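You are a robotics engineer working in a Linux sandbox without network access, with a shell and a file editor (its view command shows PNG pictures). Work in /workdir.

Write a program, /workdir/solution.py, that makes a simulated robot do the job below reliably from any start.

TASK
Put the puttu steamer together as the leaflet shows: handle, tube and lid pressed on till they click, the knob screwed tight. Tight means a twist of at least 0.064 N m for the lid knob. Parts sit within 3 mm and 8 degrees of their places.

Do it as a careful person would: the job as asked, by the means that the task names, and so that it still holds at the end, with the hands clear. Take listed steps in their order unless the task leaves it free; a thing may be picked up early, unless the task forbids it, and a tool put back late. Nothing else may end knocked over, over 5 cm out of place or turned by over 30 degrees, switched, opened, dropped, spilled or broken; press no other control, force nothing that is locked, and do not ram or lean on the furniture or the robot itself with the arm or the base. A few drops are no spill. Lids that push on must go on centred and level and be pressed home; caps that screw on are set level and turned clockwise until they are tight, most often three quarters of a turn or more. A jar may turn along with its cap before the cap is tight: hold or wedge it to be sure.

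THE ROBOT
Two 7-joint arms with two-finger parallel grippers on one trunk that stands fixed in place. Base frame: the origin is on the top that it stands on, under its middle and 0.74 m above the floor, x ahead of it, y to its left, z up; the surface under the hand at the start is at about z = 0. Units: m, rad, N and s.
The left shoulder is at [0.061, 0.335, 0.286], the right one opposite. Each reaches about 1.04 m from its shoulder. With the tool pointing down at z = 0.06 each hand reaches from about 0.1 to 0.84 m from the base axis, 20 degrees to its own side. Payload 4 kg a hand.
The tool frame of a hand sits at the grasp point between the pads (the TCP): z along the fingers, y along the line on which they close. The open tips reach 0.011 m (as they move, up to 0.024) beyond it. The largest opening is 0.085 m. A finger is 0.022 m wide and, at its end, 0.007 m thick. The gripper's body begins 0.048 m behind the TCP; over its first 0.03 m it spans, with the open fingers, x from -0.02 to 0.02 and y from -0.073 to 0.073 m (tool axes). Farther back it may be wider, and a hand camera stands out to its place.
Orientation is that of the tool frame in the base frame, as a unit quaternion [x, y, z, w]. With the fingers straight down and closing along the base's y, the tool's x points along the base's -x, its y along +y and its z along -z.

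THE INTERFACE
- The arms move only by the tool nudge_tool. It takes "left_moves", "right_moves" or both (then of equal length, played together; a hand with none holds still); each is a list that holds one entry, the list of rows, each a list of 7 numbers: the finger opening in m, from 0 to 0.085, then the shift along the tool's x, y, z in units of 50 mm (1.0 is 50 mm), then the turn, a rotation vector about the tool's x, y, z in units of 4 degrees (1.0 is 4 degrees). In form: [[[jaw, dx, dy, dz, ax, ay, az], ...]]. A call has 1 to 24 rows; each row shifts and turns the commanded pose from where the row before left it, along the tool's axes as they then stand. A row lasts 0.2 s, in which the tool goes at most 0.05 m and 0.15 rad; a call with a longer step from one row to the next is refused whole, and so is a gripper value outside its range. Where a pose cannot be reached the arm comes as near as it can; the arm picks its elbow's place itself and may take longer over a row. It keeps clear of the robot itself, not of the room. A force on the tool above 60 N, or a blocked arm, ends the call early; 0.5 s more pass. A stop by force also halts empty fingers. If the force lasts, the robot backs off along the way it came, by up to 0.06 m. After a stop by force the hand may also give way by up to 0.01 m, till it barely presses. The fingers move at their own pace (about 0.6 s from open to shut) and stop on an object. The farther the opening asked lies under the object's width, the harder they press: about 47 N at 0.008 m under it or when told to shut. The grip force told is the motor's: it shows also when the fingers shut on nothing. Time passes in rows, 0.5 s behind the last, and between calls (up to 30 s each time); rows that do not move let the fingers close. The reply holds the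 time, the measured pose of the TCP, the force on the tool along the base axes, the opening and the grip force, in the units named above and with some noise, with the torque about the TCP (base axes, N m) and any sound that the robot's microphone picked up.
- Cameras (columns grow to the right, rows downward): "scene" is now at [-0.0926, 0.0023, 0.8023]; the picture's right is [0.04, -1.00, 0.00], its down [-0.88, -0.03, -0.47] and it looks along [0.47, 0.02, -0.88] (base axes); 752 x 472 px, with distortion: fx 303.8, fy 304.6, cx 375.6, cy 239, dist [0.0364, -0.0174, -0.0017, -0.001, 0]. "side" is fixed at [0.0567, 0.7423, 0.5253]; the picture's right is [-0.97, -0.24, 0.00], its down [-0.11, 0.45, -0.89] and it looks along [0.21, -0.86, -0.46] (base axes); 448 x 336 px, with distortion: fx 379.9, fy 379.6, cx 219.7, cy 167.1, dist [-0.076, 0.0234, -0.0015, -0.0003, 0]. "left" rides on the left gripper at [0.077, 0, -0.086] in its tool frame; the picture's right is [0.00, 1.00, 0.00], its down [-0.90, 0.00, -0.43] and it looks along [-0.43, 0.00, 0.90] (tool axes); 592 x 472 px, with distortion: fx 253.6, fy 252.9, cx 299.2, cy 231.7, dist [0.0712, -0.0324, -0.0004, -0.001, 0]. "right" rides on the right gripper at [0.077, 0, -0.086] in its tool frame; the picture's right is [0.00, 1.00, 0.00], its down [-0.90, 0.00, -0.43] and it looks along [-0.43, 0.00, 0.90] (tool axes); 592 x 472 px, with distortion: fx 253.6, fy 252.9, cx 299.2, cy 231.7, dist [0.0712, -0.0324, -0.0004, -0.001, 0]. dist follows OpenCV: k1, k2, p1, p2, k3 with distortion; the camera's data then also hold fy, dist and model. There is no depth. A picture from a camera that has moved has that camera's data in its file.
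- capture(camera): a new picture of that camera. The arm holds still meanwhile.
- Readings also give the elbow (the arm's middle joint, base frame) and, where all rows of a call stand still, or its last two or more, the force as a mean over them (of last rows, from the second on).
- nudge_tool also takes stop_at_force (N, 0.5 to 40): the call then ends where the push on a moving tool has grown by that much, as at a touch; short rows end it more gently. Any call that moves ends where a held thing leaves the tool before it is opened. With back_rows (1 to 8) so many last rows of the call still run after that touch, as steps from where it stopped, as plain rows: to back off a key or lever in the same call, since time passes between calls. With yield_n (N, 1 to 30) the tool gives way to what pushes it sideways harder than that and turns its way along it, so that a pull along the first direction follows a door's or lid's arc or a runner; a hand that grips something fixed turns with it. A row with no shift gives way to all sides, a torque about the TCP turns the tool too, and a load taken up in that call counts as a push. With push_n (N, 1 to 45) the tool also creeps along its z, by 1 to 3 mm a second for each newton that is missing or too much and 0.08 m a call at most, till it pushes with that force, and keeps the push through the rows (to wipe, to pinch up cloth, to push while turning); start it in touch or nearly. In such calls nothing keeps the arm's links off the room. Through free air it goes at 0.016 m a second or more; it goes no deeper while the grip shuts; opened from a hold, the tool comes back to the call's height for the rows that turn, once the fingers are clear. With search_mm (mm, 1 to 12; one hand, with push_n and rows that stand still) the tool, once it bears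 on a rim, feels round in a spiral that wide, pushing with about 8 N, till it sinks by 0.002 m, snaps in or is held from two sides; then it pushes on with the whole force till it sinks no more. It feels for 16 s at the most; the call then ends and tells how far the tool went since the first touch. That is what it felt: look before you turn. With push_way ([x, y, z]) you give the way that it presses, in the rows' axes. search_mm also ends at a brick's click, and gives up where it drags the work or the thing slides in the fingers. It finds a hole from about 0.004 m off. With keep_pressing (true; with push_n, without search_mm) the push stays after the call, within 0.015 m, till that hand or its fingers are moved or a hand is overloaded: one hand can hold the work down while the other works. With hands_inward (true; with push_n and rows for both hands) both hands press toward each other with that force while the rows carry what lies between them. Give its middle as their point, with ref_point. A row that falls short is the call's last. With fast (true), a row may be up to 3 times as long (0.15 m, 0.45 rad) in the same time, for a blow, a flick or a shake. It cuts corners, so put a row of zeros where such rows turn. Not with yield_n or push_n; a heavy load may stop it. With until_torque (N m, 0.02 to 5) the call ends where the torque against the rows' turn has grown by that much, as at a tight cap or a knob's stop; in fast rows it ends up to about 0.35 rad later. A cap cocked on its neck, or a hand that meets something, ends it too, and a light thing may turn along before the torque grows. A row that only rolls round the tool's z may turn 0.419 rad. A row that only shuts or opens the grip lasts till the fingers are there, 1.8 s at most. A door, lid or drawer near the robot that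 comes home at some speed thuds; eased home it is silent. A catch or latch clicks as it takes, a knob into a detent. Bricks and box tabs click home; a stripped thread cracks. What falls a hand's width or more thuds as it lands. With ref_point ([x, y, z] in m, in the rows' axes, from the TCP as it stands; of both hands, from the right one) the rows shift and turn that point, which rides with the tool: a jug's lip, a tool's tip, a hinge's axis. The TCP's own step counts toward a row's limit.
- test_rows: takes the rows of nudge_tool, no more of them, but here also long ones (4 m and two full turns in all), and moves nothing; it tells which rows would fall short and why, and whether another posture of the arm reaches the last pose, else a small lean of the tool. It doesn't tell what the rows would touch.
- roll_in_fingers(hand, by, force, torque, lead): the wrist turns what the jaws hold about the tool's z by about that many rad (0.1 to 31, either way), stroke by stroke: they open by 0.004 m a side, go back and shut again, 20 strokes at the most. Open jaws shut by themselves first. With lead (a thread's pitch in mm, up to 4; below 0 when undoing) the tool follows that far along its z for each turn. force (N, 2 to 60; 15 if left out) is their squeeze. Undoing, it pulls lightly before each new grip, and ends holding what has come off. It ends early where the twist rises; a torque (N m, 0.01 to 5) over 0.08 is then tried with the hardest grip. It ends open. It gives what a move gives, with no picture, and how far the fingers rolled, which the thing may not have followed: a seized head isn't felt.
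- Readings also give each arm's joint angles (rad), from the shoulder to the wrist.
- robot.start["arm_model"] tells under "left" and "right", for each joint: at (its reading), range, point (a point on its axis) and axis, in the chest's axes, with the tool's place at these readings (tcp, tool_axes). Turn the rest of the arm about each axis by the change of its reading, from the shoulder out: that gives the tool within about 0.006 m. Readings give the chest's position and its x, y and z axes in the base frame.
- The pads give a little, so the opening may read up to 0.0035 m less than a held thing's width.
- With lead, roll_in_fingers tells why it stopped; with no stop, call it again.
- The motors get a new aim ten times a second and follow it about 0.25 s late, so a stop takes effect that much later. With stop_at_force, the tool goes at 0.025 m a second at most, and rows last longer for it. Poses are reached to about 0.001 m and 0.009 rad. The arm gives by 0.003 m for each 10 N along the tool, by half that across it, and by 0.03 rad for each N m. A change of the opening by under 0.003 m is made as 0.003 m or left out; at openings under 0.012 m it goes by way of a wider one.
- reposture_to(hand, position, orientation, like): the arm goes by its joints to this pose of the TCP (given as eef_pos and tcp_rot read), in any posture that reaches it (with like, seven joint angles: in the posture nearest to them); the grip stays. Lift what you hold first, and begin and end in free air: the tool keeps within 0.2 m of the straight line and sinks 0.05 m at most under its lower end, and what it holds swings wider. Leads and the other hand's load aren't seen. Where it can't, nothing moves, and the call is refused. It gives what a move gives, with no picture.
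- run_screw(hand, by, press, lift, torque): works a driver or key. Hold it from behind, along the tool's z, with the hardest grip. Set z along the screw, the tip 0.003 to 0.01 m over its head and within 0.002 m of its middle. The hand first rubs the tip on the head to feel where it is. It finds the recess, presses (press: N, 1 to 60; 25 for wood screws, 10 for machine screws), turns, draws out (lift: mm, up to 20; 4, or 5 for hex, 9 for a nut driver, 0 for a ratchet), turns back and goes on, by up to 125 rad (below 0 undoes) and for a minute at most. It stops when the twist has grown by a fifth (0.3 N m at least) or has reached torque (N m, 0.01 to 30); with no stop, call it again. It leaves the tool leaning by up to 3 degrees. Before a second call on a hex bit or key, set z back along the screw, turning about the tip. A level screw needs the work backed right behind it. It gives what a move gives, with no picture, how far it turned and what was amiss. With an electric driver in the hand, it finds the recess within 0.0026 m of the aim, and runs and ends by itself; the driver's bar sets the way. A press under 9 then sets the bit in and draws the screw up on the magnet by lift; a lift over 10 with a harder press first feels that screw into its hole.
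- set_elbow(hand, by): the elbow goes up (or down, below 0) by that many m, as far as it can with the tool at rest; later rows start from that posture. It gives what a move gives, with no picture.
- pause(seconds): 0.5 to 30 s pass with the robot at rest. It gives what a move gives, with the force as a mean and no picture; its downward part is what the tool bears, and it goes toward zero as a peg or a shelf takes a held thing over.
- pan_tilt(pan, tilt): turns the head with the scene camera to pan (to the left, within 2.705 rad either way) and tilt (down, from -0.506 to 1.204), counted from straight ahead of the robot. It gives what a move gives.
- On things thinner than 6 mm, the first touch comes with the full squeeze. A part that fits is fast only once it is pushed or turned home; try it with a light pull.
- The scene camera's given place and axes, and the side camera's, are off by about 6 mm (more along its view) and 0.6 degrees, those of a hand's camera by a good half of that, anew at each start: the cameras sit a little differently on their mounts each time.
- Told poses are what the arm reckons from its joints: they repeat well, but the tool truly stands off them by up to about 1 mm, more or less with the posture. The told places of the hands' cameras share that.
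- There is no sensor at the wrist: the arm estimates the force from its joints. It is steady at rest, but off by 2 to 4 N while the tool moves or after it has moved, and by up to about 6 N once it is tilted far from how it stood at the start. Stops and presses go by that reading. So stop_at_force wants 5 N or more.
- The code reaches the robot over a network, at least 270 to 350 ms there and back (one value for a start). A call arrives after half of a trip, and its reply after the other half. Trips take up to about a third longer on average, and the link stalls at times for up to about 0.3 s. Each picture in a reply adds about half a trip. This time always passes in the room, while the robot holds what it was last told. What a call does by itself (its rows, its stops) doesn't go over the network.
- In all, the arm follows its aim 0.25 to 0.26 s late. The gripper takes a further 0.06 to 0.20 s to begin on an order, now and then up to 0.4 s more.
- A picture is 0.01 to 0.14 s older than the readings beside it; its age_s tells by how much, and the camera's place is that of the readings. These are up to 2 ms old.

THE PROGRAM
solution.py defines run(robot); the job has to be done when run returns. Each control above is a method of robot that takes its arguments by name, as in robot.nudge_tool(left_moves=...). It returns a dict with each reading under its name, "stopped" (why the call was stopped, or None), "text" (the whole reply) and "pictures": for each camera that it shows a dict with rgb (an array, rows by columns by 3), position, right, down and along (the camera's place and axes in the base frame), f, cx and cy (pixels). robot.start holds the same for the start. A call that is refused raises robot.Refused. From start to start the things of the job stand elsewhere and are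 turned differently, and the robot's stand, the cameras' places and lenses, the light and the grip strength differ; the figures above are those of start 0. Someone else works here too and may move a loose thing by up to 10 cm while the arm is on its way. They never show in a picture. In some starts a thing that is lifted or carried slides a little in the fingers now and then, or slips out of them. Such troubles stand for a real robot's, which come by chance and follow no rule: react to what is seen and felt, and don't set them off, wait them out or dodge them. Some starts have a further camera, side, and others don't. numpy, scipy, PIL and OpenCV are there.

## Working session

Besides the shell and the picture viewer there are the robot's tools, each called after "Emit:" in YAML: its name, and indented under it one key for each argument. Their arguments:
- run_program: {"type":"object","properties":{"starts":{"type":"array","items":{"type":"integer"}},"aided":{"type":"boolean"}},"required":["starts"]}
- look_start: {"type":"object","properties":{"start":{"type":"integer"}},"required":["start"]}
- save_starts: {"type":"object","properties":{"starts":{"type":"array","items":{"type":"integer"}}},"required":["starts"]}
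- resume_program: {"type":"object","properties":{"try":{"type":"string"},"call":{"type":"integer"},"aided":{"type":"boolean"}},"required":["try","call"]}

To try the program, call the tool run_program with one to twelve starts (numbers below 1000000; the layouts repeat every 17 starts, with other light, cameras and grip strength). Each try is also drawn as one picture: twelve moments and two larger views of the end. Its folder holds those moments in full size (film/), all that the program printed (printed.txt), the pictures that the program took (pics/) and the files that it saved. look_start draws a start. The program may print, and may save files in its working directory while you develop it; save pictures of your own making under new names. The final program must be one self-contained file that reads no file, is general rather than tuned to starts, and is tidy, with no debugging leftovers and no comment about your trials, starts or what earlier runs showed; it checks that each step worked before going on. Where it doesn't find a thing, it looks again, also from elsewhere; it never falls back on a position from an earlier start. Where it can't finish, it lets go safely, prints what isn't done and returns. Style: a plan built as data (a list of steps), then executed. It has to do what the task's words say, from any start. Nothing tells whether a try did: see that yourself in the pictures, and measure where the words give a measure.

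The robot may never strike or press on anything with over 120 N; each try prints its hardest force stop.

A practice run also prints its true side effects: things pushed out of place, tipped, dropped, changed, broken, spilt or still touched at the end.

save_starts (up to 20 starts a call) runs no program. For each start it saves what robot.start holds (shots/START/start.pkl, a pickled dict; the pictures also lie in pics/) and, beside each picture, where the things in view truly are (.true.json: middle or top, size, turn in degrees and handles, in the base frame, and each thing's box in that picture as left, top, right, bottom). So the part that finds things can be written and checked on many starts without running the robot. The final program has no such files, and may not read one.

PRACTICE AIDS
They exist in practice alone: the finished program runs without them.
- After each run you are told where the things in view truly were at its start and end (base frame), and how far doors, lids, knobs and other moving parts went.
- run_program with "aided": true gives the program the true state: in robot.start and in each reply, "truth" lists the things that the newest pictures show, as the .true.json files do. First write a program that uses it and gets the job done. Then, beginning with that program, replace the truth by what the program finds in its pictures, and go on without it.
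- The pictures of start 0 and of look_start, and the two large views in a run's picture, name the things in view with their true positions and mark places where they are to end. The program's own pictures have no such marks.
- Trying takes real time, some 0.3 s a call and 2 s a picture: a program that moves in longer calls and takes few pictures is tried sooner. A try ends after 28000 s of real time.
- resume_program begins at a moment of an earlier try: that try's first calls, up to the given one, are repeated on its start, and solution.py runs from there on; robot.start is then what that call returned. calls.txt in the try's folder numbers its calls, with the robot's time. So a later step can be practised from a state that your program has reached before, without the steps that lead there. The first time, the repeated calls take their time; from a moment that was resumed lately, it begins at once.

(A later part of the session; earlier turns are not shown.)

```bash
cd /workdir; cat src/n_job.py src/o_plan.py
```

```text
# ---------------------------------------------------------------- the job's steps

class Job:
    """The steps of putting the steamer together; each checks its own result and raises Trouble otherwise."""

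    FORCES = (12, 20, 28, 36, 45)
    TWIST = 0.1

    def __init__(self, robot):
        self.room = Room()
        self.rig = Rig(robot, self.room)
        self.eyes = Eyes(self.rig)
        self.hands = Hands(self.rig, self.eyes)
        self.first_views = [self.eyes.view(robot.start["pictures"][hand], hand) for hand in HANDS]
        self.clicked, self.restless, self.calibrated = set(), set(), False

    holder = property(lambda self: next((arm for arm in self.rig.arms if arm.load), None))

    def survey(self):
        """Measure the table and find the large things on it."""
        self.rig.call("pan_tilt", pan=0.0, tilt=1.1)
        views = self.eyes.snap("scene") + self.first_views if self.first_views else self.eyes.glance()
        self.first_views = []
        measure_table(self.room, views[0])
        self.eyes.update(views, ("leaflet", "pot", "tube"))
        self.eyes.find_boards(views)
        if not {"leaflet", "pot"} <= set(self.room.poses):
            raise Trouble("the pot or the leaflet does not show")
        self.restless = {name for name in self.room.poses if name in ROUND and self.eyes.stirs(name, views[0])}

    def calibrate(self):
        if "pot" not in self.room.poses:
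            self.survey()
        views = self.eyes.calibrate()
        self.calibrated = True
        measure_table(self.room, views[0])
        self.eyes.find_boards(views)
        self.eyes.update(views, [name for name in THINGS if name != "pot"])

    def secure(self, name):
        """Stand a part up on the bare table if it rocks or rolls where it lies."""
        if not self.holder:
            if name not in self.restless or name not in self.room.poses:
                return
            self.eyes.spot(name, self.eyes.look(self.room.centre(name), 0.22, (10, 25), name=name))
        target = self.hands.free_spot(name, self.holder.side if self.holder else np.sign(self.room.centre(name)[1]))
        self.hands.set_down(self.holder or self.hands.fetch(name, target, []), target)
        self.restless.remove(name)

    def roomy_turn(self):
        """The least turn of the pot after which its handle will crowd neither the robot nor the other things."""
        room, angles = self.room, np.arange(-180, 180, 5) * DEG
        taken = [np.c_[apply(T, shape.points), np.zeros(len(shape.points))]
                 for _, shape, T in room.things(but=("pot", "board", "handle"))]
        taken = np.vstack([self.rig.fixed, *taken])
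        taken = taken[taken[:, 2] < 0.2] * (1, 1, 0, 1)
        handles = room.poses["pot"] @ np.array([turn(Z, angle) for angle in angles])
        handles = carried(handles, beads((0.085, 0, 0, 0.012), (0.175, 0, 0, 0.012), 5))
        cramped = 0.045 - apart(handles, taken).min(1)
        behind = 0.17 - handles[:, -1, 0]
        return angles[np.argmin(np.maximum(cramped, 0) / 0.01 + np.maximum(behind, 0) / 0.04 + abs(angles))]

    def make_room(self):
        """Turn the pot on the spot, if its handle would otherwise be in the way."""
        for _ in range(5):
            angle, pot = np.clip(self.roomy_turn(), -50 * DEG, 50 * DEG), self.room.poses["pot"]
            if abs(angle) < 12 * DEG:
                return
            onward = pot @ turn(Z, angle) @ inverse(pot)
            if not (option := self.hold_on("neck", self.rig.arms, onward)):
                raise Trouble("no hand can turn the pot")
            with self.holding(option):
                option.arm.move(onward @ option.arm.aimed)
                self.room.poses["pot"] = onward @ self.room.poses["pot"]
            self.eyes.locate("pot")

    def put_on(self, name):
        """Fetch a part and slide it onto its seat."""
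        room, seat = self.room, SEATS[name]
        views = [] if self.holder or name in room.mounted else self.eyes.locate(name)
        if name in room.mounted:
            return
        target = Target(room.seat(name, seat.loose + 3 * MM) @ spins(name), seat.entry - seat.loose + 0.04)
        option = self.hands.bring(self.holder or self.hands.fetch(name, target, views), target)
        arm = option.arm
        arm.claim = arm.sweep(arm.q, option.stages, np.vstack([arm.bulk(), hand_balls(option.grasp.opening)]))
        self.eyes.watch_seat(arm)
        self.slide_on(arm)
        if name in ("tube", "lid"):
            self.push_till_click(arm, name)
        room.mount(name, inverse(room.poses["pot"]) @ arm.held)
        arm.release(option.grasp.opening)
        arm.withdraw()
        if not self.eyes.inspect(name, self.eyes.snap(*HANDS)):
            self.clicked.discard(name)
            raise Trouble(f"the {name} did not stay on")

    def over_seat(self, arm, height):
        """The tool's pose that holds its part upright on the line of its seat, at this height."""
        T = self.room.seat(arm.load.name, height)
        if arm.load.name in ROUND:
            T[:3, :3] = swing(arm.held[:3, 2], Z) @ arm.held[:3, :3]
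        return T @ inverse(arm.load.place)

    def engage(self, arm, searching):
        """Aim the held part at its seat and lower it a little way on; tells whether it went on, else lifts it."""
        name, seat = arm.load.name, SEATS[arm.load.name]
        engaged = max(seat.entry - 5 * MM, seat.loose)
        passed = (seat.entry + engaged) / 2 + seat.give
        if gap(arm.tool, self.over_seat(arm, seat.entry))[1] > 15 * DEG:
            raise Trouble(f"the {name} has turned in the fingers")
        arm.move(self.over_seat(arm, seat.entry + 6 * MM), 0.01)
        self.eyes.gauge(arm, self.eyes.snap(*HANDS))
        arm.place(self.over_seat(arm, seat.entry + 3 * MM))
        arm.feel(self.over_seat(arm, engaged), force=5)
        if searching and arm.held[2, 3] > passed:
            arm.push(9, search_mm=3)
            arm.ease()
        self.eyes.gauge(arm, self.eyes.snap(*HANDS))
        x, y, z = (inverse(self.room.seat(name, 0)) @ arm.held)[:3, 3]
        if np.hypot(x, y) < 2 * MM and z < passed:
            return True
        arm.move(shifted(arm.aimed, 0.014 * Z))
        return False

    def slide_on(self, arm):
        """Lower the held part onto its seat; if it keeps meeting the rim, hold the steamer and feel for the way."""
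        name, seat = arm.load.name, SEATS[arm.load.name]
        if not any(self.engage(arm, False) for _ in range(2)):
            with self.holding(self.hold_on(HOLDS[name], [arm.other]), pressing=name == "handle"):
                if not any(self.engage(arm, True) for _ in range(2)):
                    raise Trouble(f"the {name} does not go on")
        if arm.held[2, 3] > seat.loose + 8 * MM:
            arm.feel(shifted(arm.aimed, (seat.loose + 3 * MM - arm.held[2, 3]) * Z), 0.003, 8)
        if seat.entry - 5 * MM > seat.loose:
            arm.feel(shifted(arm.aimed, (seat.loose - arm.held[2, 3] - (name != "handle") * 3 * MM) * Z))

    def push_till_click(self, arm, name):
        heard = len(self.rig.sounds)
        for force in self.FORCES:
            arm.push(force)
            if any("snap" in sound or "click" in sound for sound in self.rig.sounds[heard:]):
                self.clicked.add(name)
                return

    def press_home(self, name):
        """Press a part down with the fingertips: the ring till it lies on its ledge, the others till they click."""
        self.put_on(name)
        room, seat, press = self.room, SEATS[name], PRESSES[name]
        if name in self.clicked:
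            return
        grasp = Grasp(0, pose((press.top + fingertip(press.opening)) * Z, frame(-Z, X)), press.opening, press.opening)
        tools = room.poses["pot"] @ room.mounted[name] @ pose(3 * MM * Z) @ SPINS @ grasp.tool
        with self.working(grasp, tools, "neck" if name == "handle" else None) as arm:
            above = room.poses["pot"] @ room.mounted[name]
            tool = pose(above[:3, 3] + grasp.tool[:3, 3], frame(-Z, arm.tool[:3, 0]))
            arm.place(shifted(tool, 0.012 * Z))
            if name == "ring":
                arm.feel(shifted(tool, (seat.home - above[2, 3] - 0.012) * Z), 0.002, 28)
            else:
                arm.feel(shifted(tool, -0.006 * Z))
                self.push_till_click(arm, name)
            arm.ease()
            arm.grip(press.opening + 0.01)
        if not self.eyes.inspect(name) or room.mounted[name][2, 3] > seat.home + MM:
            self.clicked.discard(name)
            raise Trouble(f"the {name} is not home")
        if name != "ring" and name not in self.clicked:
            raise Trouble(f"the {name} has not clicked")

    def screw_tight(self, name):
        """Turn the knob on its stud till the twist rises, while the other hand holds the steamer."""
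        self.put_on(name)
        room, grasp = self.room, grasps(name)[0]
        tools = room.poses["pot"] @ room.mounted[name] @ SPINS @ grasp.tool
        tight = False
        with self.working(grasp, tools, "stack", rolling=True) as arm:
            self.hands.close_on(arm, grasp, pose((room.poses["pot"] @ room.mounted[name])[:3, 3],
                                                 frame(Z, arm.tool[:3, :3] @ grasp.tool[0, :3])))
            for _ in range(4):
                reply = self.rig.call("roll_in_fingers", hand=arm.hand, by=20, force=15, torque=self.TWIST, lead=1.0)
                print({k: v for k, v in reply.items() if not k.startswith(("left_", "right_", "chest", "head", "text", "truth"))})
                if reply["fingers rolled"] < 12:
                    tight = True
                    break
            arm.grip(grasp.opening)
        if not self.eyes.inspect(name) or room.mounted[name][2, 3] > SEATS[name].home + MM or not tight:
            raise Trouble(f"the {name} is not tight")

    @contextlib.contextmanager
    def working(self, grasp, tools, hold, rolling=False):
        """Bring a hand over one of these poses on the steamer, which the other hand may hold meanwhile."""
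        work, steady = self.share_out(grasp, tools, hold, rolling)
        with self.holding(steady, pressing=hold == "neck"):
            work.arm.grip(grasp.opening)
            self.hands.go([work])
            try:
                work.arm.move(work.stages[1])
                self.eyes.confirm("pot", self.eyes.snap(work.arm.hand))
                yield work.arm
            finally:
                work.arm.withdraw()

    def share_out(self, grasp, tools, hold, rolling):
        """The best option for the working hand and, if the steamer is to be held, one that suits it for the other."""
        pairs, opened = [], hand_balls(grasp.opening)
        for arm in self.rig.arms:
            for work in arm.options(grasp, tools, pose(0.05 * Z), ("pot",) if rolling else ())[:12:3]:
                arm.claim = arm.sweep(work.q, work.stages, opened)
                if rolling:
                    arm.claim = np.vstack([arm.claim, *carried(tools[::2], opened)])
                steady = hold and self.hold_on(hold, [arm.other])
                arm.claim = None
                if steady or not hold:
                    pairs.append((work.cost + (steady.cost if hold else 0), work, steady))
        if not pairs:
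            raise Trouble("the hands cannot get at the steamer")
        return min(pairs, key=lambda pair: pair[0])[1:]

    def hold_on(self, hold, arms, onward=np.eye(4)):
        """The best option for one of these arms to hold the steamer and make a motion with it, or None."""
        for way in grasps(hold):
            tools = self.room.poses["pot"] @ spins(hold) @ way.tool
            if best := cheapest([option for arm in arms for option in arm.options(way, tools, onward, ("pot",))]):
                return best
        return None

    @contextlib.contextmanager
    def holding(self, option, pressing=False):
        """Hold the steamer meanwhile by this option, if any, and press it onto the table if asked."""
        if not option:
            yield
            return
        arm, grasp = option.arm, option.grasp._replace(tool=inverse(self.room.poses["pot"]) @ option.stages[2])
        arm.grip(grasp.opening)
        self.hands.go([option])
        arm.claim = arm.sweep(arm.q, option.stages, hand_balls(grasp.opening))
        try:
            arm.move(option.stages[1])
            self.eyes.confirm("pot", self.eyes.snap(arm.hand))
            self.hands.close_on(arm, grasp, self.room.poses["pot"])
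            if pressing:
                arm.push(40, keep_pressing=True)
            yield
        finally:
            arm.release(grasp.opening)
            arm.withdraw()

    def recover(self):
        """Get the hands into free air and see where the steamer now stands."""
        for arm in self.rig.arms:
            arm.withdraw()
        if self.calibrated:
            self.eyes.locate("pot")

    def clear_hands(self):
        if arm := self.holder:
            self.hands.set_down(arm, self.hands.free_spot(arm.load.name, arm.side))
        for arm in self.rig.arms:
            arm.withdraw()
            arm.park()


# ---------------------------------------------------------------- the plan

Step = namedtuple("Step", "text action arguments", defaults=((),))

PLAN = [
    Step("survey the table", Job.survey),
    Step("keep the tube from rolling away", Job.secure, ("tube",)),
    Step("calibrate the cameras", Job.calibrate),
    Step("make room for the handle", Job.make_room),
    Step("set the handle on its tab", Job.put_on, ("handle",)),
    Step("press the handle on till it clicks", Job.press_home, ("handle",)),
    Step("set the gasket on the neck", Job.put_on, ("ring",)),
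    Step("push the gasket down onto its ledge", Job.press_home, ("ring",)),
    Step("lay the steam disc on the neck", Job.put_on, ("disc",)),
    Step("set the tube over the neck", Job.put_on, ("tube",)),
    Step("press the tube on till it clicks", Job.press_home, ("tube",)),
    Step("slide the sleeve onto the tube", Job.put_on, ("sleeve",)),
    Step("set the lid on the tube", Job.put_on, ("lid",)),
    Step("press the lid on till it clicks", Job.press_home, ("lid",)),
    Step("set the knob on its stud", Job.put_on, ("knob",)),
    Step("screw the knob tight", Job.screw_tight, ("knob",)),
    Step("take the hands clear", Job.clear_hands),
]
ATTEMPTS = 8


def carry_out(job, step):
    """Try a step till its own checks pass; tells whether they did."""
    for attempt in range(ATTEMPTS):
        try:
            if attempt:
                job.recover()
            step.action(job, *step.arguments)
            return True
        except (Trouble, job.rig.robot.Refused) as trouble:
            print(f"{step.text}: {trouble}")
    return False


def run(robot):
    job = Job(robot)
    for number, step in enumerate(PLAN):
        if not carry_out(job, step):
            carry_out(job, PLAN[-1])
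            print("Not done:", "; ".join(step.text for step in PLAN[number:-1] or PLAN[-1:]))
            return
    print("The steamer is put together.")
```

```bash
cd /workdir; cat src/g_arm.py src/f_room.py src/e_hand.py
```

```text
# ---------------------------------------------------------------- moving the arms

class Dropped(Trouble):
    """The held part left the fingers."""


ROOMY = 0.02
HEADROOM = 0.05

Load = namedtuple("Load", "name place grasp")
Reach = namedtuple("Reach", "cost q")
Option = namedtuple("Option", "cost arm grasp q stages")


class Arm:
    """One arm: its readings, what it holds, and moves that keep clear of the room and the other arm."""

    SWIVELS = (0.0, 0.35, -0.35, 0.7, -0.7, 1.1, -1.1)

    def __init__(self, rig, hand):
        self.rig, self.room, self.hand = rig, rig.room, hand
        start = rig.robot.start
        self.chain = Chain(start["arm_model"][hand], pose(start["chest position"], np.array(start["chest axes"]).T))
        self.side = np.sign(self.chain.shoulder[1])
        self.jaw, self.load, self.claim, self.aim = WIDEST, None, None, None
        rest = pose((0.40, self.side * 0.37, 0.53), frame((0.8, 0, -0.6), X))
        self.rest = self.chain.solve(rest[None], np.zeros(1), np.ones(1))[0][0]

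    other = property(lambda self: next(a for a in self.rig.arms if a is not self))
    q = property(lambda self: np.array(self.reading("joint angles")))
    tool = property(lambda self: pose(self.reading("eef_pos"), Rotation.from_quat(self.reading("tcp_rot")).as_matrix()))
    width = property(lambda self: self.reading("gripper_width"))
    aimed = property(lambda self: self.tool if self.aim is None else self.aim)
    held = property(lambda self: self.tool @ self.load.place)

    def reading(self, name):
        return self.rig.readings[f"{self.hand}_{name}"]

    def bulk(self, loaded=True):
        """The hand's balls in the tool's axes, with what it holds."""
        balls = hand_balls(round(self.width, 3))
        if self.load is None or not loaded:
            return balls
        skin = apply(self.load.place, SHAPES[self.load.name].skin(12 * MM))
        return np.vstack([balls, np.c_[skin, np.full(len(skin), 2 * MM)]])

    def balls(self, q=None, bulk=None):
        """All of the arm's balls in the base's axes, as it stands or in another posture."""
        joints, _, tools = self.chain.forward((self.q if q is None else q)[None])
        hand = carried(self.tool[None] if q is None else tools, self.bulk() if bulk is None else bulk)
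        return np.vstack([arm_balls(joints)[0], hand[0]])

    def sweep(self, q, stages, bulk):
        """The balls that the arm takes up as it goes on from a posture through these poses."""
        postures = itertools.accumulate(stages, lambda q, T: self.chain.settle(q[None], T[None])[0][0], initial=q)
        return np.vstack([self.balls(q, bulk) for q in postures])

    def obstacles(self, as_it_stands=False):
        """The rest of the robot; the other arm is taken to be at rest unless it has claimed a space."""
        other = self.other
        taken = other.balls() if as_it_stands else other.balls(other.rest) if other.claim is None else other.claim
        return np.vstack([self.rig.fixed, taken])

    def clearance(self, balls, obstacles, but=(), floor=HEADROOM):
        return np.minimum(self.room.clearance(balls, but, floor), apart(balls, obstacles))

    def link_room(self, joints, tools, obstacles):
        """The clearance of the upper arm and the forearm, also from the hand."""
        links = arm_balls(joints)
        palm = tools[:, None, :3, 3] - tools[:, None, :3, 2] * np.array([0.02, 0.09, 0.16])[:, None]
        fold = (length(palm[:, :, None] - links[:, None, :6, :3]) - 0.15).min((1, 2))
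        return np.minimum(self.clearance(links[:, 2:], obstacles, floor=0).min(1), fold)

    def hand_room(self, tools, bulk, obstacles, but=(), floor=HEADROOM):
        """The clearance of the hand's bulk at each pose, told up to a little over what counts as roomy."""
        hulls, groups = bundles(bulk)
        near = (self.clearance(carried(tools, hulls), obstacles, but, floor) < 1.5 * ROOMY)[:, groups]
        clear = np.full(near.shape, 1.5 * ROOMY)
        if near.any():
            clear[near] = self.clearance(carried(tools, bulk)[near], obstacles, but, floor)
        return np.minimum(clear.min(1), 1.5 * ROOMY)

    def raised(self, tools, bulk, obstacles):
        """Each pose lifted into free air, or as near to that as it gets."""
        rises = shifted(tools[:, None], np.arange(0, 0.16, 0.02)[:, None] * Z)
        room = self.hand_room(rises.reshape(-1, 4, 4), bulk, obstacles).reshape(rises.shape[:2])
        return rises[np.arange(len(tools)), np.minimum(room, ROOMY).round(3).argmax(1)]

    def reach(self, goals, also=(), obstacles=None, since=None):
        """For each goal the cheapest posture that can go on through the poses in also, and its cost."""
        obstacles = self.obstacles() if obstacles is None else obstacles
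        choices = np.array(list(itertools.product(range(len(goals)), self.SWIVELS, (1, -1)))).reshape(-1, 3)
        index = choices[:, 0].astype(int)
        q, ok = self.chain.solve(goals[index], choices[:, 1], choices[:, 2])
        worst = np.full(len(q), np.inf)
        going = q.copy()
        for stage in (goals, *also):
            live = np.flatnonzero(ok)
            going[live], there = self.chain.settle(going[live], stage[index[live]], 0 if stage is goals else 5)
            joints, _, tools = self.chain.forward(going[live])
            margin = np.minimum((self.chain.slack(going[live]) - 0.06) / 0.25,
                                (self.link_room(joints, tools, obstacles) - ROOMY) / 0.03)
            ok[live] = there & (margin > 0) & (abs(going[live, 5]) > 0.15)
            worst[live] = np.minimum(worst[live], margin)
        way = abs(q - (self.q if since is None else since))
        cramped = np.clip(0.25 - self.chain.forward(q)[0][:, 5, 0], 0, None) + 0.1 * np.clip(abs(q[:, 4]) - 1.6, 0, None)
        cost = (0.5 * way.max(1) + 0.1 * way.sum(1) + 0.8 * choices[:, 1] ** 2 + 8 * cramped
                + 2 * np.clip(1 - worst, 0, 1))
        cost = np.where(ok, cost, np.inf).reshape(len(goals), 2 * len(self.SWIVELS))
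        return Reach(cost.min(1), q[cost.argmin(1) + cost.shape[1] * np.arange(len(goals))])

    def options(self, grasp, tools, onward, but=(), leaving=False, since=None):
        """The ways to come to one of these poses with open fingers and make a motion, or the reverse; best first."""
        obstacles, opened, shut = self.obstacles(), hand_balls(grasp.opening), hand_balls(grasp.width)
        for bulk, back in ((opened, 0), (shut, 0), (opened, 0.015), (opened, 0.035)):
            tools = tools[self.hand_room(backed(tools, back), bulk, obstacles, but, 0) > 0.8 * MM]
        tools = tools[self.hand_room(onward @ tools, shut, obstacles, but, 0) > 0.8 * MM]
        if not len(tools):
            return []
        narrow = np.clip(1 - self.hand_room(tools, opened, obstacles, (*but, "board"), -1) / 0.015, 0, 1)
        before = backed(tools, 0.05)
        stages = [self.raised(before, opened, obstacles), before, tools, onward @ tools][::-1 if leaving else 1]
        reach = self.reach(stages[0], stages[1:], obstacles, since)
        cost = grasp.cost + reach.cost + 4 * narrow
        return [Option(cost[k], self, grasp, reach.q[k], [stage[k] for stage in stages])
                for k in np.argsort(cost) if np.isfinite(cost[k])]

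    def route(self, goal):
        """Postures that lead from here to the goal through free air, or None."""
        bulk, obstacles = self.bulk(), self.obstacles(True)

        def room(q):
            joints, _, tools = self.chain.forward(q)
            return np.minimum(self.link_room(joints, tools, obstacles), self.hand_room(tools, bulk, obstacles))

        ends = np.array([self.q, goal])
        at_ends = room(ends)
        if at_ends[1] < 0:
            return None

        def free(a, b):
            q = np.linspace(a, b, 2 + int(abs(b - a) @ (25, 25, 20, 20, 15, 15, 5)))
            needed = np.clip(at_ends - 2 * MM + 0.05 * abs(q[:, None] - ends).max(2), None, ROOMY).min(1)
            return (room(q[::4]) > needed[::4]).all() and (room(q) > needed).all()

        tools = self.chain.forward(ends)[2]
        hints = [self.chain.settle(ends, shifted(tools, lift * Z))[0] for lift in (0.06, 0.14, 0.24)]
        return connect(*ends, free, hints, (self.chain.low + 0.08, self.chain.high - 0.08), self.rig.dice)

    def travel(self, goal, onward=()):
        """Go by the joints to a posture, if there is a way; the other arm makes room, also for the onward poses."""
        other = self.other
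        if other.claim is None and apart(self.sweep(goal, onward, self.bulk()), other.balls()).min() < 0.05:
            other.park()
        return self.follow(self.route(goal)) or (other.claim is None and other.park() and self.follow(self.route(goal)))

    def park(self):
        """Go to rest at the side; tells whether the arm moved."""
        return abs(self.q - self.rest).max() > 0.05 and self.follow(self.route(self.rest))

    def follow(self, route):
        for a, b in itertools.pairwise(route or ()):
            for q in np.linspace(a, b, 2 + int(abs(b - a).max() / 0.9))[1:]:
                self.swing_to(q)
        return route is not None

    def swing_to(self, q, splits=2):
        T = self.chain.forward(q[None])[2][0]
        try:
            self.call("reposture_to", hand=self.hand, position=T[:3, 3].tolist(), like=q.tolist(),
                      orientation=Rotation.from_matrix(T[:3, :3]).as_quat().tolist())
            self.aim = T
        except self.rig.robot.Refused as refusal:
            if not splits:
                raise Trouble(f"the {self.hand} arm refuses a move: {refusal}")
            self.swing_to((self.q + q) / 2, splits - 1)
            self.swing_to(q, splits - 1)

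    def move(self, goal, step=0.02, still=0, **options):
        """Take the tool straight to a pose; tells whether a touch ended the move."""
        start = self.aimed
        distance, angle = gap(start, goal)
        count = int(max(1, np.ceil(distance / step), np.ceil(angle / 0.1)))
        poses = [between(start, goal, k / count) for k in range(count + 1)]
        steps = [untwist(inverse(a) @ b) for a, b in itertools.pairwise(poses)] + [np.zeros(6)] * still
        rows = [[float(self.jaw), *(v[:3] / 0.05).tolist(), *(v[3:] / (4 * DEG)).tolist()] for v in steps]
        touched = any(self.call("nudge_tool", **{f"{self.hand}_moves": [rows[k:k + 24]]}, **options)
                      for k in range(0, len(rows), 24))
        self.aim = None if touched or "push_n" in options else goal
        return touched

    def place(self, goal):
        """Take the tool to a pose in free air as exactly as the arm can."""
        for _ in range(3):
            self.move(goal, 0.01)
            distance, angle = gap(self.tool, goal)
            if distance < 0.9 * MM and angle < 0.6 * DEG:
                return
            self.aim = None

    def feel(self, goal, step=MM, force=6):
        """Move gently to a pose; tells whether a touch came first."""
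        return self.move(goal, step, stop_at_force=force)

    def push(self, force, **options):
        """Press straight down."""
        self.move(self.aimed, still=3, push_n=force, push_way=(-self.tool[2, :3]).tolist(), **options)

    def ease(self):
        """Take back what the arm gives under a downward push."""
        if self.reading("ft_force")[2] > 6:
            self.move(shifted(self.aimed, 0.25 * MM * self.reading("ft_force")[2] * Z))

    def grip(self, opening):
        self.jaw = opening
        self.move(self.aimed)

    def release(self, opening):
        self.ease()
        self.load = None
        self.grip(opening)

    def withdraw(self):
        """Leave a tight spot: an empty hand backs away along its fingers, then the hand rises into free air."""
        obstacles, self.claim = self.obstacles(True), None
        if self.load is None and self.hand_room(self.tool[None], self.bulk(), obstacles)[0] < ROOMY / 2:
            self.move(backed(self.tool, 0.05))
        for _ in range(2):
            free = self.raised(self.tool[None], self.bulk(), obstacles)[0]
            if gap(self.tool, free)[0] > MM:
                self.move(free)

    def call(self, control, **arguments):
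        """Run a control; tells whether it ended at a touch, and raises where it ended badly."""
        self.aim = None
        reply = self.rig.call(control, **arguments)
        stopped = reply["stopped"] or ""
        if self.load and ("left the tool" in stopped or self.width < 0.4 * self.load.grasp.width):
            name, self.load = self.load.name, None
            raise Dropped(f"the {name} left the fingers")
        faults = [key for key in reply if "out of reach" in key or "leant on" in key]
        touched = "changed by as much" in stopped
        if faults or (stopped and not touched and "left the tool" not in stopped and "search_mm" not in arguments):
            raise Trouble(f"the {self.hand} arm stopped: {stopped or faults[0]}")
        return touched


def connect(start, goal, free, hints, limits, dice):
    """A free way between two postures: straight, by a pair of hinted postures, or where two random trees meet."""
    def shortened(way):
        if len(way) < 3:
            return way
        return way[:1] + shortened(way[next(k for k in range(len(way) - 1, 0, -1) if k == 1 or free(way[0], way[k])):])

    for way in ([start, goal], *([start, *np.clip(pair, *limits), goal] for pair in hints)):
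        if all(free(a, b) for a, b in itertools.pairwise(way)):
            return shortened(way)
    trees = [[[start]], [[goal]]]
    for k in range(300):
        mine, theirs = trees[k % 2], trees[1 - k % 2]
        aim = np.clip(start + dice.random() * (goal - start) + dice.normal(0, 0.3 + k / 300, 7), *limits)
        branch = min(mine, key=lambda way: length(way[-1] - aim))
        tip = branch[-1] + (aim - branch[-1]) * min(1, dice.uniform(0.15, 0.9) / length(aim - branch[-1]))
        if not free(branch[-1], tip):
            continue
        mine.append(branch + [tip])
        meet = min(theirs, key=lambda way: length(way[-1] - tip))
        if free(tip, meet[-1]):
            return shortened((mine[-1] + meet[::-1])[::1 if k % 2 == 0 else -1])
    return None


class Rig:
    """The robot's two arms, its newest readings and the sounds that it has heard."""

    def __init__(self, robot, room):
        self.robot, self.room = robot, room
        self.readings, self.sounds = dict(robot.start), []
        self.dice = np.random.default_rng(0)
        self.arms = [Arm(self, hand) for hand in HANDS]
        self.fixed = np.vstack([MAST, *(foot_balls(arm.chain) for arm in self.arms)])

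    def call(self, control, **arguments):
        reply = getattr(self.robot, control)(**arguments)
        self.readings.update(reply)
        if reply.get("heard"):
            self.sounds.append(str(reply["heard"]))
        return reply


# ---------------------------------------------------------------- what is known of the room

class Trouble(Exception):
    """Something went wrong that a fresh attempt may mend."""


class Room:
    """The table's bounds and the poses of what stands on it."""

    DEPTH, SHELF_DEPTH, SHELF_HEIGHT = 0.8, 0.37, 0.77

    def __init__(self):
        self.back, self.right, self.left = 0.62, -0.55, 0.6
        self.boards = []
        self.poses = {}
        self.mounted = {}
        self.steamer = SHAPES["pot"]

    bounds = property(lambda self: np.array([(self.back - self.DEPTH, self.right), (self.back, self.left)]))

    def mount(self, name, place):
        """Count a part to the steamer, at a place in the pot's axes, or (with None) no longer."""
        self.poses.pop(name, None)
        self.mounted.pop(name, None)
        if place is not None:
            self.mounted[name] = place
        self.steamer = Shape(SHAPES["pot"], *(Moved(SHAPES[n], T) for n, T in self.mounted.items()))

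    def shape(self, name):
        return self.steamer if name == "pot" else SHAPES[name]

    def things(self, but=()):
        named = [*self.poses.items(), *(("board", T) for T in self.boards)]
        return [(name, self.shape(name), T) for name, T in named if name not in but]

    def solids(self, but=()):
        """The shapes and poses of the things that may hide a part."""
        return [(shape, T) for _, shape, T in self.things((*but, "board", "leaflet"))]

    def centre(self, name):
        return apply(self.poses[name], self.shape(name).centre)

    def seat(self, name, height):
        """The pose of a part on the line along which it goes on, at a height over the table."""
        return self.poses["pot"] @ pose((SEATS[name].out, 0, height))

    def clearance(self, balls, but=(), floor=0.0):
        """How far each ball is from the table, the walls, the wall shelf and the things (0.05 m at most)."""
        (x, y, z), r = np.moveaxis(balls[..., :3], -1, 0), balls[..., 3]
        shelf = np.maximum(self.back - self.SHELF_DEPTH - x, self.SHELF_HEIGHT - z)
        d = np.minimum.reduce([z - floor, self.back - x, y - self.right, self.left - y, shelf]) - r
        for name, shape, T in self.things(but):
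            near = length(balls[..., :3] - apply(T, shape.centre)) - r < shape.radius + 0.05
            if near.any():
                off = shape.distance(apply(inverse(T), balls[near][:, :3])) - r[near]
                d[near] = np.minimum(d[near], off - (10 * MM if name == "leaflet" else 0))
        return np.minimum(d, 0.05)


def apart(balls, others):
    """How far each ball is from the other balls (0.05 m at most)."""
    def gaps(a, b):
        return cdist(a[:, :3], b[:, :3]) - a[:, 3:] - b[:, 3]

    flat, (hulls, groups) = balls.reshape(-1, 4), bundles(others)
    near, d = gaps(flat, hulls) < 0.05, np.full(len(flat), 0.05)
    for k in np.flatnonzero(near.any(0)):
        d[near[:, k]] = np.minimum(d[near[:, k]], gaps(flat[near[:, k]], others[groups == k]).min(1))
    return d.reshape(balls.shape[:-1])


# ---------------------------------------------------------------- the robot's bulk, as balls (x, y, z, radius)

WIDEST = 0.085
LENS = pose((0.077, 0, -0.086), frame((-0.43, 0, 0.90), Y))


def beads(a, b, count):
    return np.linspace(a, b, count, dtype=float)


def fingertip(opening):
    """How far the fingertips reach beyond the TCP at this opening."""
    return np.sqrt(0.06 ** 2 - (opening / 2 - 0.005) ** 2) - 0.0358


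@functools.cache
def hand_balls(opening):
    """The gripper with its camera and the wrist's last link, in the tool's axes."""
    s, tip = opening / 2 / MM, fingertip(opening) / MM
    swung = np.arctan2(tip + 32, s - 5) - np.arctan2(43, 37.5)
    knee = (30.6 + 31.7 * np.cos(swung - 0.12), -83 + 31.7 * np.sin(swung - 0.12))
    finger = [[(x, s + y, tip, 0) for x in (-11, -5.5, 0, 5.5, 11) for y in (0, 7)]]
    for x in (-7.5, 0, 7.5):
        finger.append(beads((x, s + 3.5, tip - 3.5, 3.5), (x, s + 3.5, tip - 33, 3.5), 6))
    for side in (-1, 1):
        finger += [beads((2 * side, s + 7, tip - 21, 6), (5 * side, s + 15, tip - 44, 9), 3),
                   beads((13 * side, s + 8, tip - 45, 7), (13 * side, 13, -72, 7), 5),
                   beads((7 * side, s + 25, tip - 51, 8), (7 * side, *knee, 9), 5)]
    finger = np.vstack(finger)
    body = [[(x, y, -67, 15) for x in (-14, 14) for y in (-14, 0, 14)],
            [(0, y, -80, 23) for y in (-22, 22)], beads((0, 0, -100, 41), (0, 0, -255, 42), 6),
            [(-44, y, z, 15) for y in (-8, 8) for z in (-86, -104)], beads((40, 0, -102, 9), (65, 0, -102, 9), 3),
            beads((80, 0, -93, 19), (86, 0, -105, 19), 2), [(54, y, -146, 21) for y in (-32, -11, 11, 32)]]
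    return np.vstack([finger, finger * (1, -1, 1, 1), *body]) * MM


def arm_balls(joints):
    """The upper arm and the forearm, from the joints' places of each posture."""
    shoulder, elbow, wrist = joints[:, 1, None], joints[:, 3, None], joints[:, 5, None]
    centres = np.concatenate([shoulder + np.linspace(0.2, 1, 7)[:, None] * (elbow - shoulder),
                              elbow + np.linspace(1 / 6, 1, 6)[:, None] * (wrist - elbow)], 1)
    radii = np.array([66, 66, 62, 62, 62, 66, 68, 62, 55, 48, 46, 54, 58]) * MM
    return np.concatenate([centres, np.broadcast_to(radii[:, None], (len(joints), len(radii), 1))], 2)


def carried(tools, balls):
    """Balls given in the tool's axes, for each of the tool's poses."""
    centres = balls[:, :3] @ tools[:, :3, :3].transpose(0, 2, 1) + tools[:, None, :3, 3]
    return np.concatenate([centres, np.broadcast_to(balls[:, 3:], (len(tools), len(balls), 1))], 2)


def bundles(balls):
    """Larger balls that each hold a group of neighbours, and the group of each given ball."""
    return split_up(np.ascontiguousarray(balls).tobytes())


@functools.lru_cache(64)
def split_up(data):
    balls = np.frombuffer(data).reshape(-1, 4)
    hulls, groups, waiting = [], np.zeros(len(balls), int), [np.arange(len(balls))]
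    while waiting:
        members = waiting.pop()
        centres, radii = balls[members, :3], balls[members, 3]
        low, high = centres.min(0), centres.max(0)
        size = (length(centres - (low + high) / 2) + radii).max()
        if size < max(0.05, 1.3 * radii.max()) or len(members) < 6:
            groups[members] = len(hulls)
            hulls.append(np.r_[(low + high) / 2, size])
        else:
            lower = (centres < (low + high) / 2)[:, np.argmax(high - low)]
            waiting += [members[lower], members[~lower]]
    return np.array(hulls), groups


def foot_balls(chain):
    return beads((*chain.shoulder[:2], 0.03, 0.056), (*chain.shoulder, 0.066), 7)


MAST = np.vstack([[(0, 0, 0.03, 0.06), (0.035, 0, 0.12, 0.045), (-0.08, 0, 0.82, 0.11)],
                  beads((-0.01, 0, 0.1, 0.045), (-0.06, 0, 0.75, 0.045), 14)])
```

```bash
cd /workdir; cat src/i_fit.py src/j_search.py
```

```text
# ---------------------------------------------------------------- fitting shapes to the edges in pictures

LOOSE = np.array([0.02] * 3 + [0.4] * 3)
UPRIGHT = np.array([0.02, 0.02, 0.2 * MM, 0.1 * DEG, 0.1 * DEG, 0.4])
SLIDING = np.array([0.02, 0.02, 0.02, 0.1 * DEG, 0.1 * DEG, 0.4])
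UNMOVED = np.array([2 * MM, 2 * MM, 0.2 * MM, 0.1 * DEG, 0.1 * DEG, 0.2 * DEG])
GRIPPED = np.array([4 * MM, 0.3 * MM, 4 * MM, 0.2 * DEG, 8 * DEG, 0.3 * DEG])
SHAKE = np.array([0.4 * MM] * 3 + [0.1 * DEG] * 3)
MOUNTING = np.array([4 * MM] * 3 + [0.6 * DEG] * 3)

Edges = namedtuple("Edges", "points ways spacing")
Trace = namedtuple("Trace", "points slopes misses clarity")


class Body:
    """A shape at a supposed pose, with how far it may be off (shifts, then turns, along the given axes)."""

    def __init__(self, shape, T, spread=LOOSE, axes=np.eye(3)):
        self.shape, self.T, self.spread, self.axes = shape, T, spread, axes
        self.moved = np.zeros(6)
        self.evidence, self.support, self.weakest, self.likeness, self.lead = 0.0, 0.0, 0.0, 1.0, np.inf

    centre = property(lambda self: apply(self.T, self.shape.centre))
    likely = property(lambda self: self.support > 0.22 and self.likeness > 0.25)
    plain = property(lambda self: self.support > 0.3 and self.weakest > 0.18 and self.likeness > 0.25)
    sure = property(lambda self: self.plain and self.support > 0.4)

    def shift(self, step):
        middle = pose(self.centre, self.axes)
        self.T = middle @ twist(step) @ inverse(middle) @ self.T
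        self.moved = self.moved + step

    def edges(self, view, others):
        """The edges that this view should show, in the shape's own axes."""
        eye = apply(inverse(self.T), view.eye)
        pixel = length(eye - self.shape.centre) / view.focal[0]
        pitch = MM * 1.5 ** np.ceil(np.log(max(2.5 * pixel, self.shape.radius / 40) / MM) / np.log(1.5))
        points, ways, normals = self.shape.edges(eye, pitch)
        keep = np.flatnonzero(~self.shape.hides(points + 0.5 * MM * normals, eye))
        keep = keep[view.shows(apply(self.T, points[keep]))]
        for shape, T in others:
            back = inverse(T)
            keep = keep[~shape.hides(apply(back @ self.T, points[keep] + 0.7 * MM * normals[keep]), apply(back, view.eye))]
        return Edges(points[keep], ways[keep], pitch / pixel)


def trace(view, camera, T, edges, reach):
    """Pair each edge point with an edge of the picture within reach (pixels), measured across it."""
    points, ways = apply(T, edges.points), edges.ways @ T[:3, :3].T
    pixels = view.project(points, camera)
    along = view.project(points + 0.1 * MM * ways, camera) - pixels
    across = unit(along[:, ::-1] * (-1, 1))
    slopes = np.column_stack([np.sum((view.project(points + 0.1 * MM * axis, camera) - pixels) * across, 1)
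                              for axis in np.eye(3)]) / (0.1 * MM)
    steps = np.arange(-reach - 1, reach + 1.1, 0.5)
    line = pixels[:, None] + across[:, None] * steps[:, None]
    colours = sum(view.sample(view.image, line + k * unit(along)[:, None], cv2.INTER_CUBIC, cv2.BORDER_REPLICATE)
                  for k in (-1, 0, 1)) / 3
    change = length(colours[:, 2:] - colours[:, :-2]) / view.contrast
    before, here, after = change[:, :-2], change[:, 1:-1], change[:, 2:]
    peaks = (here >= before) & (here > after) & (here > 0.25)
    merit = peaks * np.sqrt(np.minimum(here, 3)) * np.exp(-2 * (steps[2:-2] / reach) ** 2)
    best = np.arange(len(points)), merit.argmax(1)
    a, b, c = before[best], here[best], after[best]
    misses = steps[2:-2][best[1]] + 0.25 * (a - c) / np.minimum(a - 2 * b + c, -1e-6)
    seen_side_on = np.minimum(length(along) / (0.1 * MM) / np.maximum(length(slopes), 1e-6), 1)
    return Trace(points, slopes, misses * peaks[best], np.minimum(b, 1) * peaks[best] * seen_side_on)


def leverage(t, centre, axes):
    """How far the traced points cross their edges for shifts along these axes and turns about the centre."""
    return np.c_[t.slopes @ axes, np.cross(t.points - centre, t.slopes) @ axes]


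def fit(bodies, views, others=(), reaches=(6, 5, 4, 3, 2, 2), calibrate=False):
    """Move the bodies (and, to calibrate, the cameras' mounts) till their edges lie on the pictures' edges."""
    cameras = sorted({view.camera for view in views}) if calibrate else []
    first_shake, first_mount = len(bodies), len(bodies) + len(views)
    spread = np.array([body.spread for body in bodies] + [SHAKE] * len(views) + [MOUNTING] * len(cameras))
    shakes, pairs = np.zeros((len(views), 6)), list(itertools.product(range(len(bodies)), range(len(views))))
    for turn_number, reach in enumerate(reaches):
        if turn_number % 3 == 0:
            edges = {(i, j): bodies[i].edges(views[j], [*others, *((b.shape, b.T) for b in bodies if b is not bodies[i])])
                     for i, j in pairs}
            edges = {pair: found for pair, found in edges.items() if len(found.points)}
        if not edges:
            return
        traces, rows = [], []
        for (i, j), found in edges.items():
            camera = views[j].pose @ twist(shakes[j])
            traces.append(t := trace(views[j], camera, bodies[i].T, found, reach))
            rows.append(J := np.zeros((len(t.points), len(spread), 6)))
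            J[:, i] = leverage(t, bodies[i].centre, bodies[i].axes)
            J[:, first_shake + j] = -leverage(t, camera[:3, 3], camera[:3, :3])
            if calibrate:
                J[:, first_mount + cameras.index(views[j].camera)] = J[:, first_shake + j]
        J = np.vstack(rows).reshape(-1, spread.size) * spread.ravel()
        misses, clarity = (np.concatenate([getattr(t, name) for t in traces]) for name in ("misses", "clarity"))
        mounts = [untwist(views[0].mounts[camera]) for camera in cameras]
        so_far = (np.vstack([*(body.moved for body in bodies), *shakes, *mounts]) / spread).ravel()
        step = np.zeros(spread.size)
        for width in np.geomspace(reach, max(reach / 4, 0.5), 5):
            weights = clarity / (1 + ((misses - J @ step) / width) ** 2) ** 2
            stiffness = (J.T * weights) @ J + np.eye(spread.size)
            step = np.linalg.solve(stiffness, J.T @ (weights * misses) - so_far)
        hits = clarity * np.exp(-((misses - J @ step) / 0.7) ** 2)
        step = step.reshape(-1, 6) * spread
        for body, d in zip(bodies, step):
            body.shift(d)
        shakes += step[first_shake:first_mount]
        for camera, d in zip(cameras, step[first_mount:]):
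            views[0].mounts[camera] = views[0].mounts[camera] @ twist(d)
    hits = dict(zip(edges, np.split(hits, np.cumsum([len(t.points) for t in traces]))))
    for i, body in enumerate(bodies):
        mine = [(hits[i, j], edges[i, j].spacing) for j in range(len(views)) if (i, j) in edges]
        body.support = sum(h.sum() for h, _ in mine) / max(sum(len(h) for h, _ in mine), 20)
        body.weakest = min((h.mean() for h, _ in mine if len(h) > 25), default=body.support)
        body.evidence = sum((h - 0.3).sum() * spacing for h, spacing in mine)


def strongest(bodies):
    return max(bodies, key=lambda body: body.evidence)


def best_fit(bodies, views, others=()):
    """Of several guesses at one thing, the one that ends up fitting best."""
    for body in bodies:
        fit([body], views, others)
    return strongest(bodies)


def polished(body, views, others=(), patience=8):
    """A fitted body, refitted from nudged poses for as long as that helps."""
    nudge = np.minimum(body.spread, 2.5 * MM * np.repeat([1, 1.5 / body.shape.radius], 3))
    dice, idle = np.random.default_rng(0), 0
    while idle < patience:
        trial = copy.copy(body)
        trial.shift(dice.normal(0, nudge))
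        fit([trial], views, others)
        idle = 0 if trial.evidence > body.evidence + 3 + 0.02 * abs(body.evidence) else idle + 1
        body = strongest([body, trial])
    return body


# ---------------------------------------------------------------- finding things in pictures

def measure_table(room, view):
    """Set the table's bounds from where its green ends in the scene camera's picture."""
    xs, ys = np.arange(0, 1.0, 5 * MM), np.arange(-1.1, 1.1, 5 * MM)
    grid = np.stack([*np.meshgrid(xs, ys, indexing="ij"), np.zeros((len(xs), len(ys)))], -1)
    green = np.uint8(view.sample(view.finishes["table"] * view.unmasked, view.project(grid)) > 0.5)
    _, labels, sizes, _ = cv2.connectedComponentsWithStats(cv2.morphologyEx(green, cv2.MORPH_OPEN, np.ones((5, 5))))
    green = (labels > 0) & (sizes[labels, cv2.CC_STAT_AREA] > 400)
    if green.sum() < 8000:
        raise Trouble("the table does not show")
    room.back = xs[green.sum(1) > 25].max() - 0.01
    room.right, room.left = ys[green.sum(0) > 12][[0, -1]] + (0.01, -0.01)


def rivals(name, other):
    """Whether two things can look alike in colour."""
    return any({FINISHES[name], FINISHES[other]} <= alike for alike in ({"steel", "black"}, {"orange", "brown"}))


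class Window:
    """A square of one view around a place, facing the camera, to be compared with a shape's silhouettes."""

    CELLS = 15

    def __init__(self, view, layer, centre, radius, reach):
        self.eye, self.cell = view.eye, radius / self.CELLS
        self.axes, self.depth = frame(centre - self.eye, view.pose[:3, 0]), length(centre - self.eye)
        self.inner = int(self.CELLS / np.sqrt(max(1 - (radius / self.depth) ** 2, 0.3))) + 4
        self.slide = int(1.2 * reach / self.cell) + 3
        steps = (np.arange(4 * (self.inner + self.slide) + 2) / 2 - 0.25 - self.inner - self.slide) * self.cell
        plane = centre + np.stack(np.meshgrid(steps, steps), -1) @ self.axes[:, :2].T
        fine = view.sample(layer, view.project(plane))
        self.vote, self.say = cv2.split(cv2.resize(fine, None, fx=0.5, fy=0.5, interpolation=cv2.INTER_AREA))
        self.weight = min(1, radius * view.focal[0] / self.depth / 20)

    def cells(self, points):
        p = (points - self.eye) @ self.axes
        return p[..., :2] * (self.depth / self.cell) / np.maximum(p[..., 2:], 0.01)

    def compare(self, skin, centre, places):
        """The vote for the shape with this skin if moved from the centre to each place, and how much of it shows."""
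        side = 2 * self.inner + 1
        dots = np.clip(np.round(self.cells(skin + centre) - self.cells(centre) + self.inner), 0, side - 1).astype(int)
        inside = np.zeros((side, side), np.float32)
        inside[dots[:, 1], dots[:, 0]] = 1
        inside = cv2.morphologyEx(inside, cv2.MORPH_CLOSE, np.ones((3, 3)))
        halo = cv2.dilate(inside, cv2.getStructuringElement(cv2.MORPH_ELLIPSE, (7, 7))) - inside
        inside, halo = inside / inside.sum(), 0.8 * halo / max(halo.sum(), 1)
        maps = np.dstack([cv2.matchTemplate(self.vote, inside - halo, cv2.TM_CCORR),
                          cv2.matchTemplate(self.say, inside, cv2.TM_CCORR)])
        return self.weight * View.sample(maps, self.cells(places) + self.slide)


class Search:
    """The search for one thing in some views: by its colour, then by its silhouette, then by its edges."""

    def __init__(self, room, name, views, shunned=()):
        self.room, self.name, self.views, self.shape = room, name, views, room.shape(name)
        self.shunned = np.reshape(shunned, (-1, 3))
        self.known = room.things(but=(name, "board") if name != "board" else ())
        self.others, self.spread = room.solids(but=(name,)), UPRIGHT if name in STANDING else LOOSE
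        self.layers = [self.clues(view) for view in views]

    def clues(self, view):
        """Two layers: where the view shows the thing's colour, and where it can tell."""
        usable = view.unmasked * view.within(*(self.room.bounds + [(0.1, 0.02), (-0.02, -0.02)]))
        for other, shape, T in self.known:
            if other in STANDING or self.name == "board" or rivals(self.name, other):
                usable = usable * (1 - view.cover(shape, T))
        parts = [self.name, *(self.room.mounted if self.name == "pot" else ())]
        return np.dstack([usable * np.max([view.finishes[FINISHES[part]] for part in parts], 0), usable])

    def vacant(self, places):
        """Which places neither other things nor earlier misses rule out."""
        free = (length(places[..., None, :2] - self.shunned[:, :2]) > 0.02).all(-1)
        for _, shape, T in () if self.name == "board" else self.known:
            free &= shape.distance(apply(inverse(T), places)) > 9 * MM
        return free

    def spots(self, height, count=5):
        """The places at this height over the table where most of the thing's colour shows."""
        cell, size = 4 * MM, self.shape.radius
        axes = [np.arange(low, high, cell) for low, high in self.room.bounds.T]
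        grid = np.stack(np.meshgrid(*axes, [height], indexing="ij"), -1)[:, :, 0]
        vote, say = np.moveaxis(sum(view.sample(layer, view.project(grid))
                                    for view, layer in zip(self.views, self.layers)), -1, 0)
        share = cv2.GaussianBlur(vote / (say + 0.5), (0, 0), 0.5 * size / cell)
        found = []
        while len(found) < count and share.max() > 0.03:
            found.append(grid[np.unravel_index(share.argmax(), share.shape)])
            share[length(grid - found[-1]) < max(1.5 * size, 0.04)] = 0
        return found

    def mirrors(self, T):
        return self.name == "tube" and abs(T[2, 2]) > 0.9

    def poses(self, centre, reach, aloft=False):
        """(Score, pose) for each way of lying at its best place near the centre, the best first."""
        shape = self.shape
        windows = [Window(view, layer, centre, shape.radius, reach) for view, layer in zip(self.views, self.layers)]
        windows = [window for window in windows if window.say.mean() > 0.05]
        steps = np.arange(-reach, reach + 1e-6, max(shape.radius / Window.CELLS / 1.5, reach / 20))
        lifts = steps[::3] if aloft else (0,) if self.name in STANDING else (0, 5 * MM, 10 * MM)
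        offsets = np.stack(np.meshgrid(steps, steps, lifts, indexing="ij"), -1).reshape(len(steps), -1, 3)
        vacant = aloft or self.vacant(centre + offsets)
        points, found = shape.skin(round(shape.radius / 11, 4)) - shape.centre, []
        for R in WAYS_TO_LIE[self.name] if windows else ():
            skin = points @ R.T
            rest = centre if aloft else np.r_[centre[:2], -skin[:, 2].min()]
            if self.mirrors(R):
                skin = MOUTH - shape.centre
            vote, say = np.moveaxis(sum(window.compare(skin, rest, rest + offsets) for window in windows), -1, 0)
            score = vacant * vote / (say + 0.3 * max(window.weight for window in windows))
            best = np.unravel_index(score.argmax(), score.shape)
            found.append((score[best], pose(rest + offsets[best] - R @ shape.centre, R)))
        return sorted(found, key=lambda pair: -pair[0])

    def guesses(self, place, aloft, many):
        """Bodies fitted from the unlike poses whose silhouettes suit a place best."""
        count, apart = ((36, 5) if self.name == "pot" else (10, 12)) if many else (3, 30)
        options, chosen = self.poses(place, 0.25 * self.shape.radius, aloft), []
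        for score, T in options:
            if len(chosen) < count and score > max(0.12, options[0][0] - 0.2) and all(
                    swerve(self.name, T, other) > apart * DEG for _, other in chosen):
                chosen.append((score, T))
        return [self.fitted(T, score) for score, T in chosen]

    def fitted(self, T, likeness):
        """A body fitted from this pose, at first without tilting it."""
        body = Body(self.shape, T, np.minimum(self.spread, SLIDING))
        fit([body], self.views, self.others, (7, 5, 4))
        body.spread, body.likeness = self.spread, 0.4 if self.mirrors(T) else likeness
        fit([body], self.views, self.others, (4, 3, 2, 2))
        return body

    def refined(self, bodies):
        """The best of these bodies and of its turned-over twins after polishing, with its lead over unlike ones."""
        bodies = sorted(bodies, key=lambda body: -body.evidence)[:3]
        bodies = [polished(body, self.views, self.others, 3) for body in bodies]
        best, middle = strongest(bodies), pose(self.shape.points.mean(0))
        for roll in (90, 180, 270) if self.name == "handle" else () if self.name in ("pot", *EITHER_WAY) else (180,):
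            twin = self.fitted(best.T @ middle @ turn(X, roll * DEG) @ inverse(middle), best.likeness)
            bodies.append(polished(twin, self.views, self.others, 3))
        best = polished(strongest(bodies), self.views, self.others)
        best.lead = min((best.evidence - body.evidence for body in bodies
                         if swerve(self.name, body.T, best.T) > 25 * DEG), default=np.inf)
        return best

    def find(self, near=None, reach=0.03, aloft=False):
        """The thing as it roughly fits the views, near a place or anywhere on the table; None if it does not show."""
        reach, bodies = max(reach, 0.6 * self.shape.radius), []
        heights = [min(self.shape.centre[2], 0.05) + 8 * MM] + [MOUTH[0, 2]] * (self.name == "tube")
        for places in map(self.spots, heights) if near is None else [[near]]:
            rough = [found[0] for place in places if (found := self.poses(place, reach, aloft))]
            rough.sort(key=lambda pair: -pair[0])
            bodies += [strongest(guesses) for score, T in rough[:3] if score > rough[0][0] - 0.15
                       and (guesses := self.guesses(apply(T, self.shape.centre), aloft, False))]
        if near is not None and self.name in self.room.poses and (known := self.fitted(self.room.poses[self.name], 1)).sure:
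            bodies = [strongest([known, *bodies])]
        return max(bodies, key=lambda body: body.support + body.likeness, default=None)

    def measure(self, near=None, aloft=False):
        """As find, but with the care that close views deserve."""
        body = self.find(near, 0.04, aloft)
        return body and self.refined([body, *self.guesses(body.centre, aloft, True)])
```

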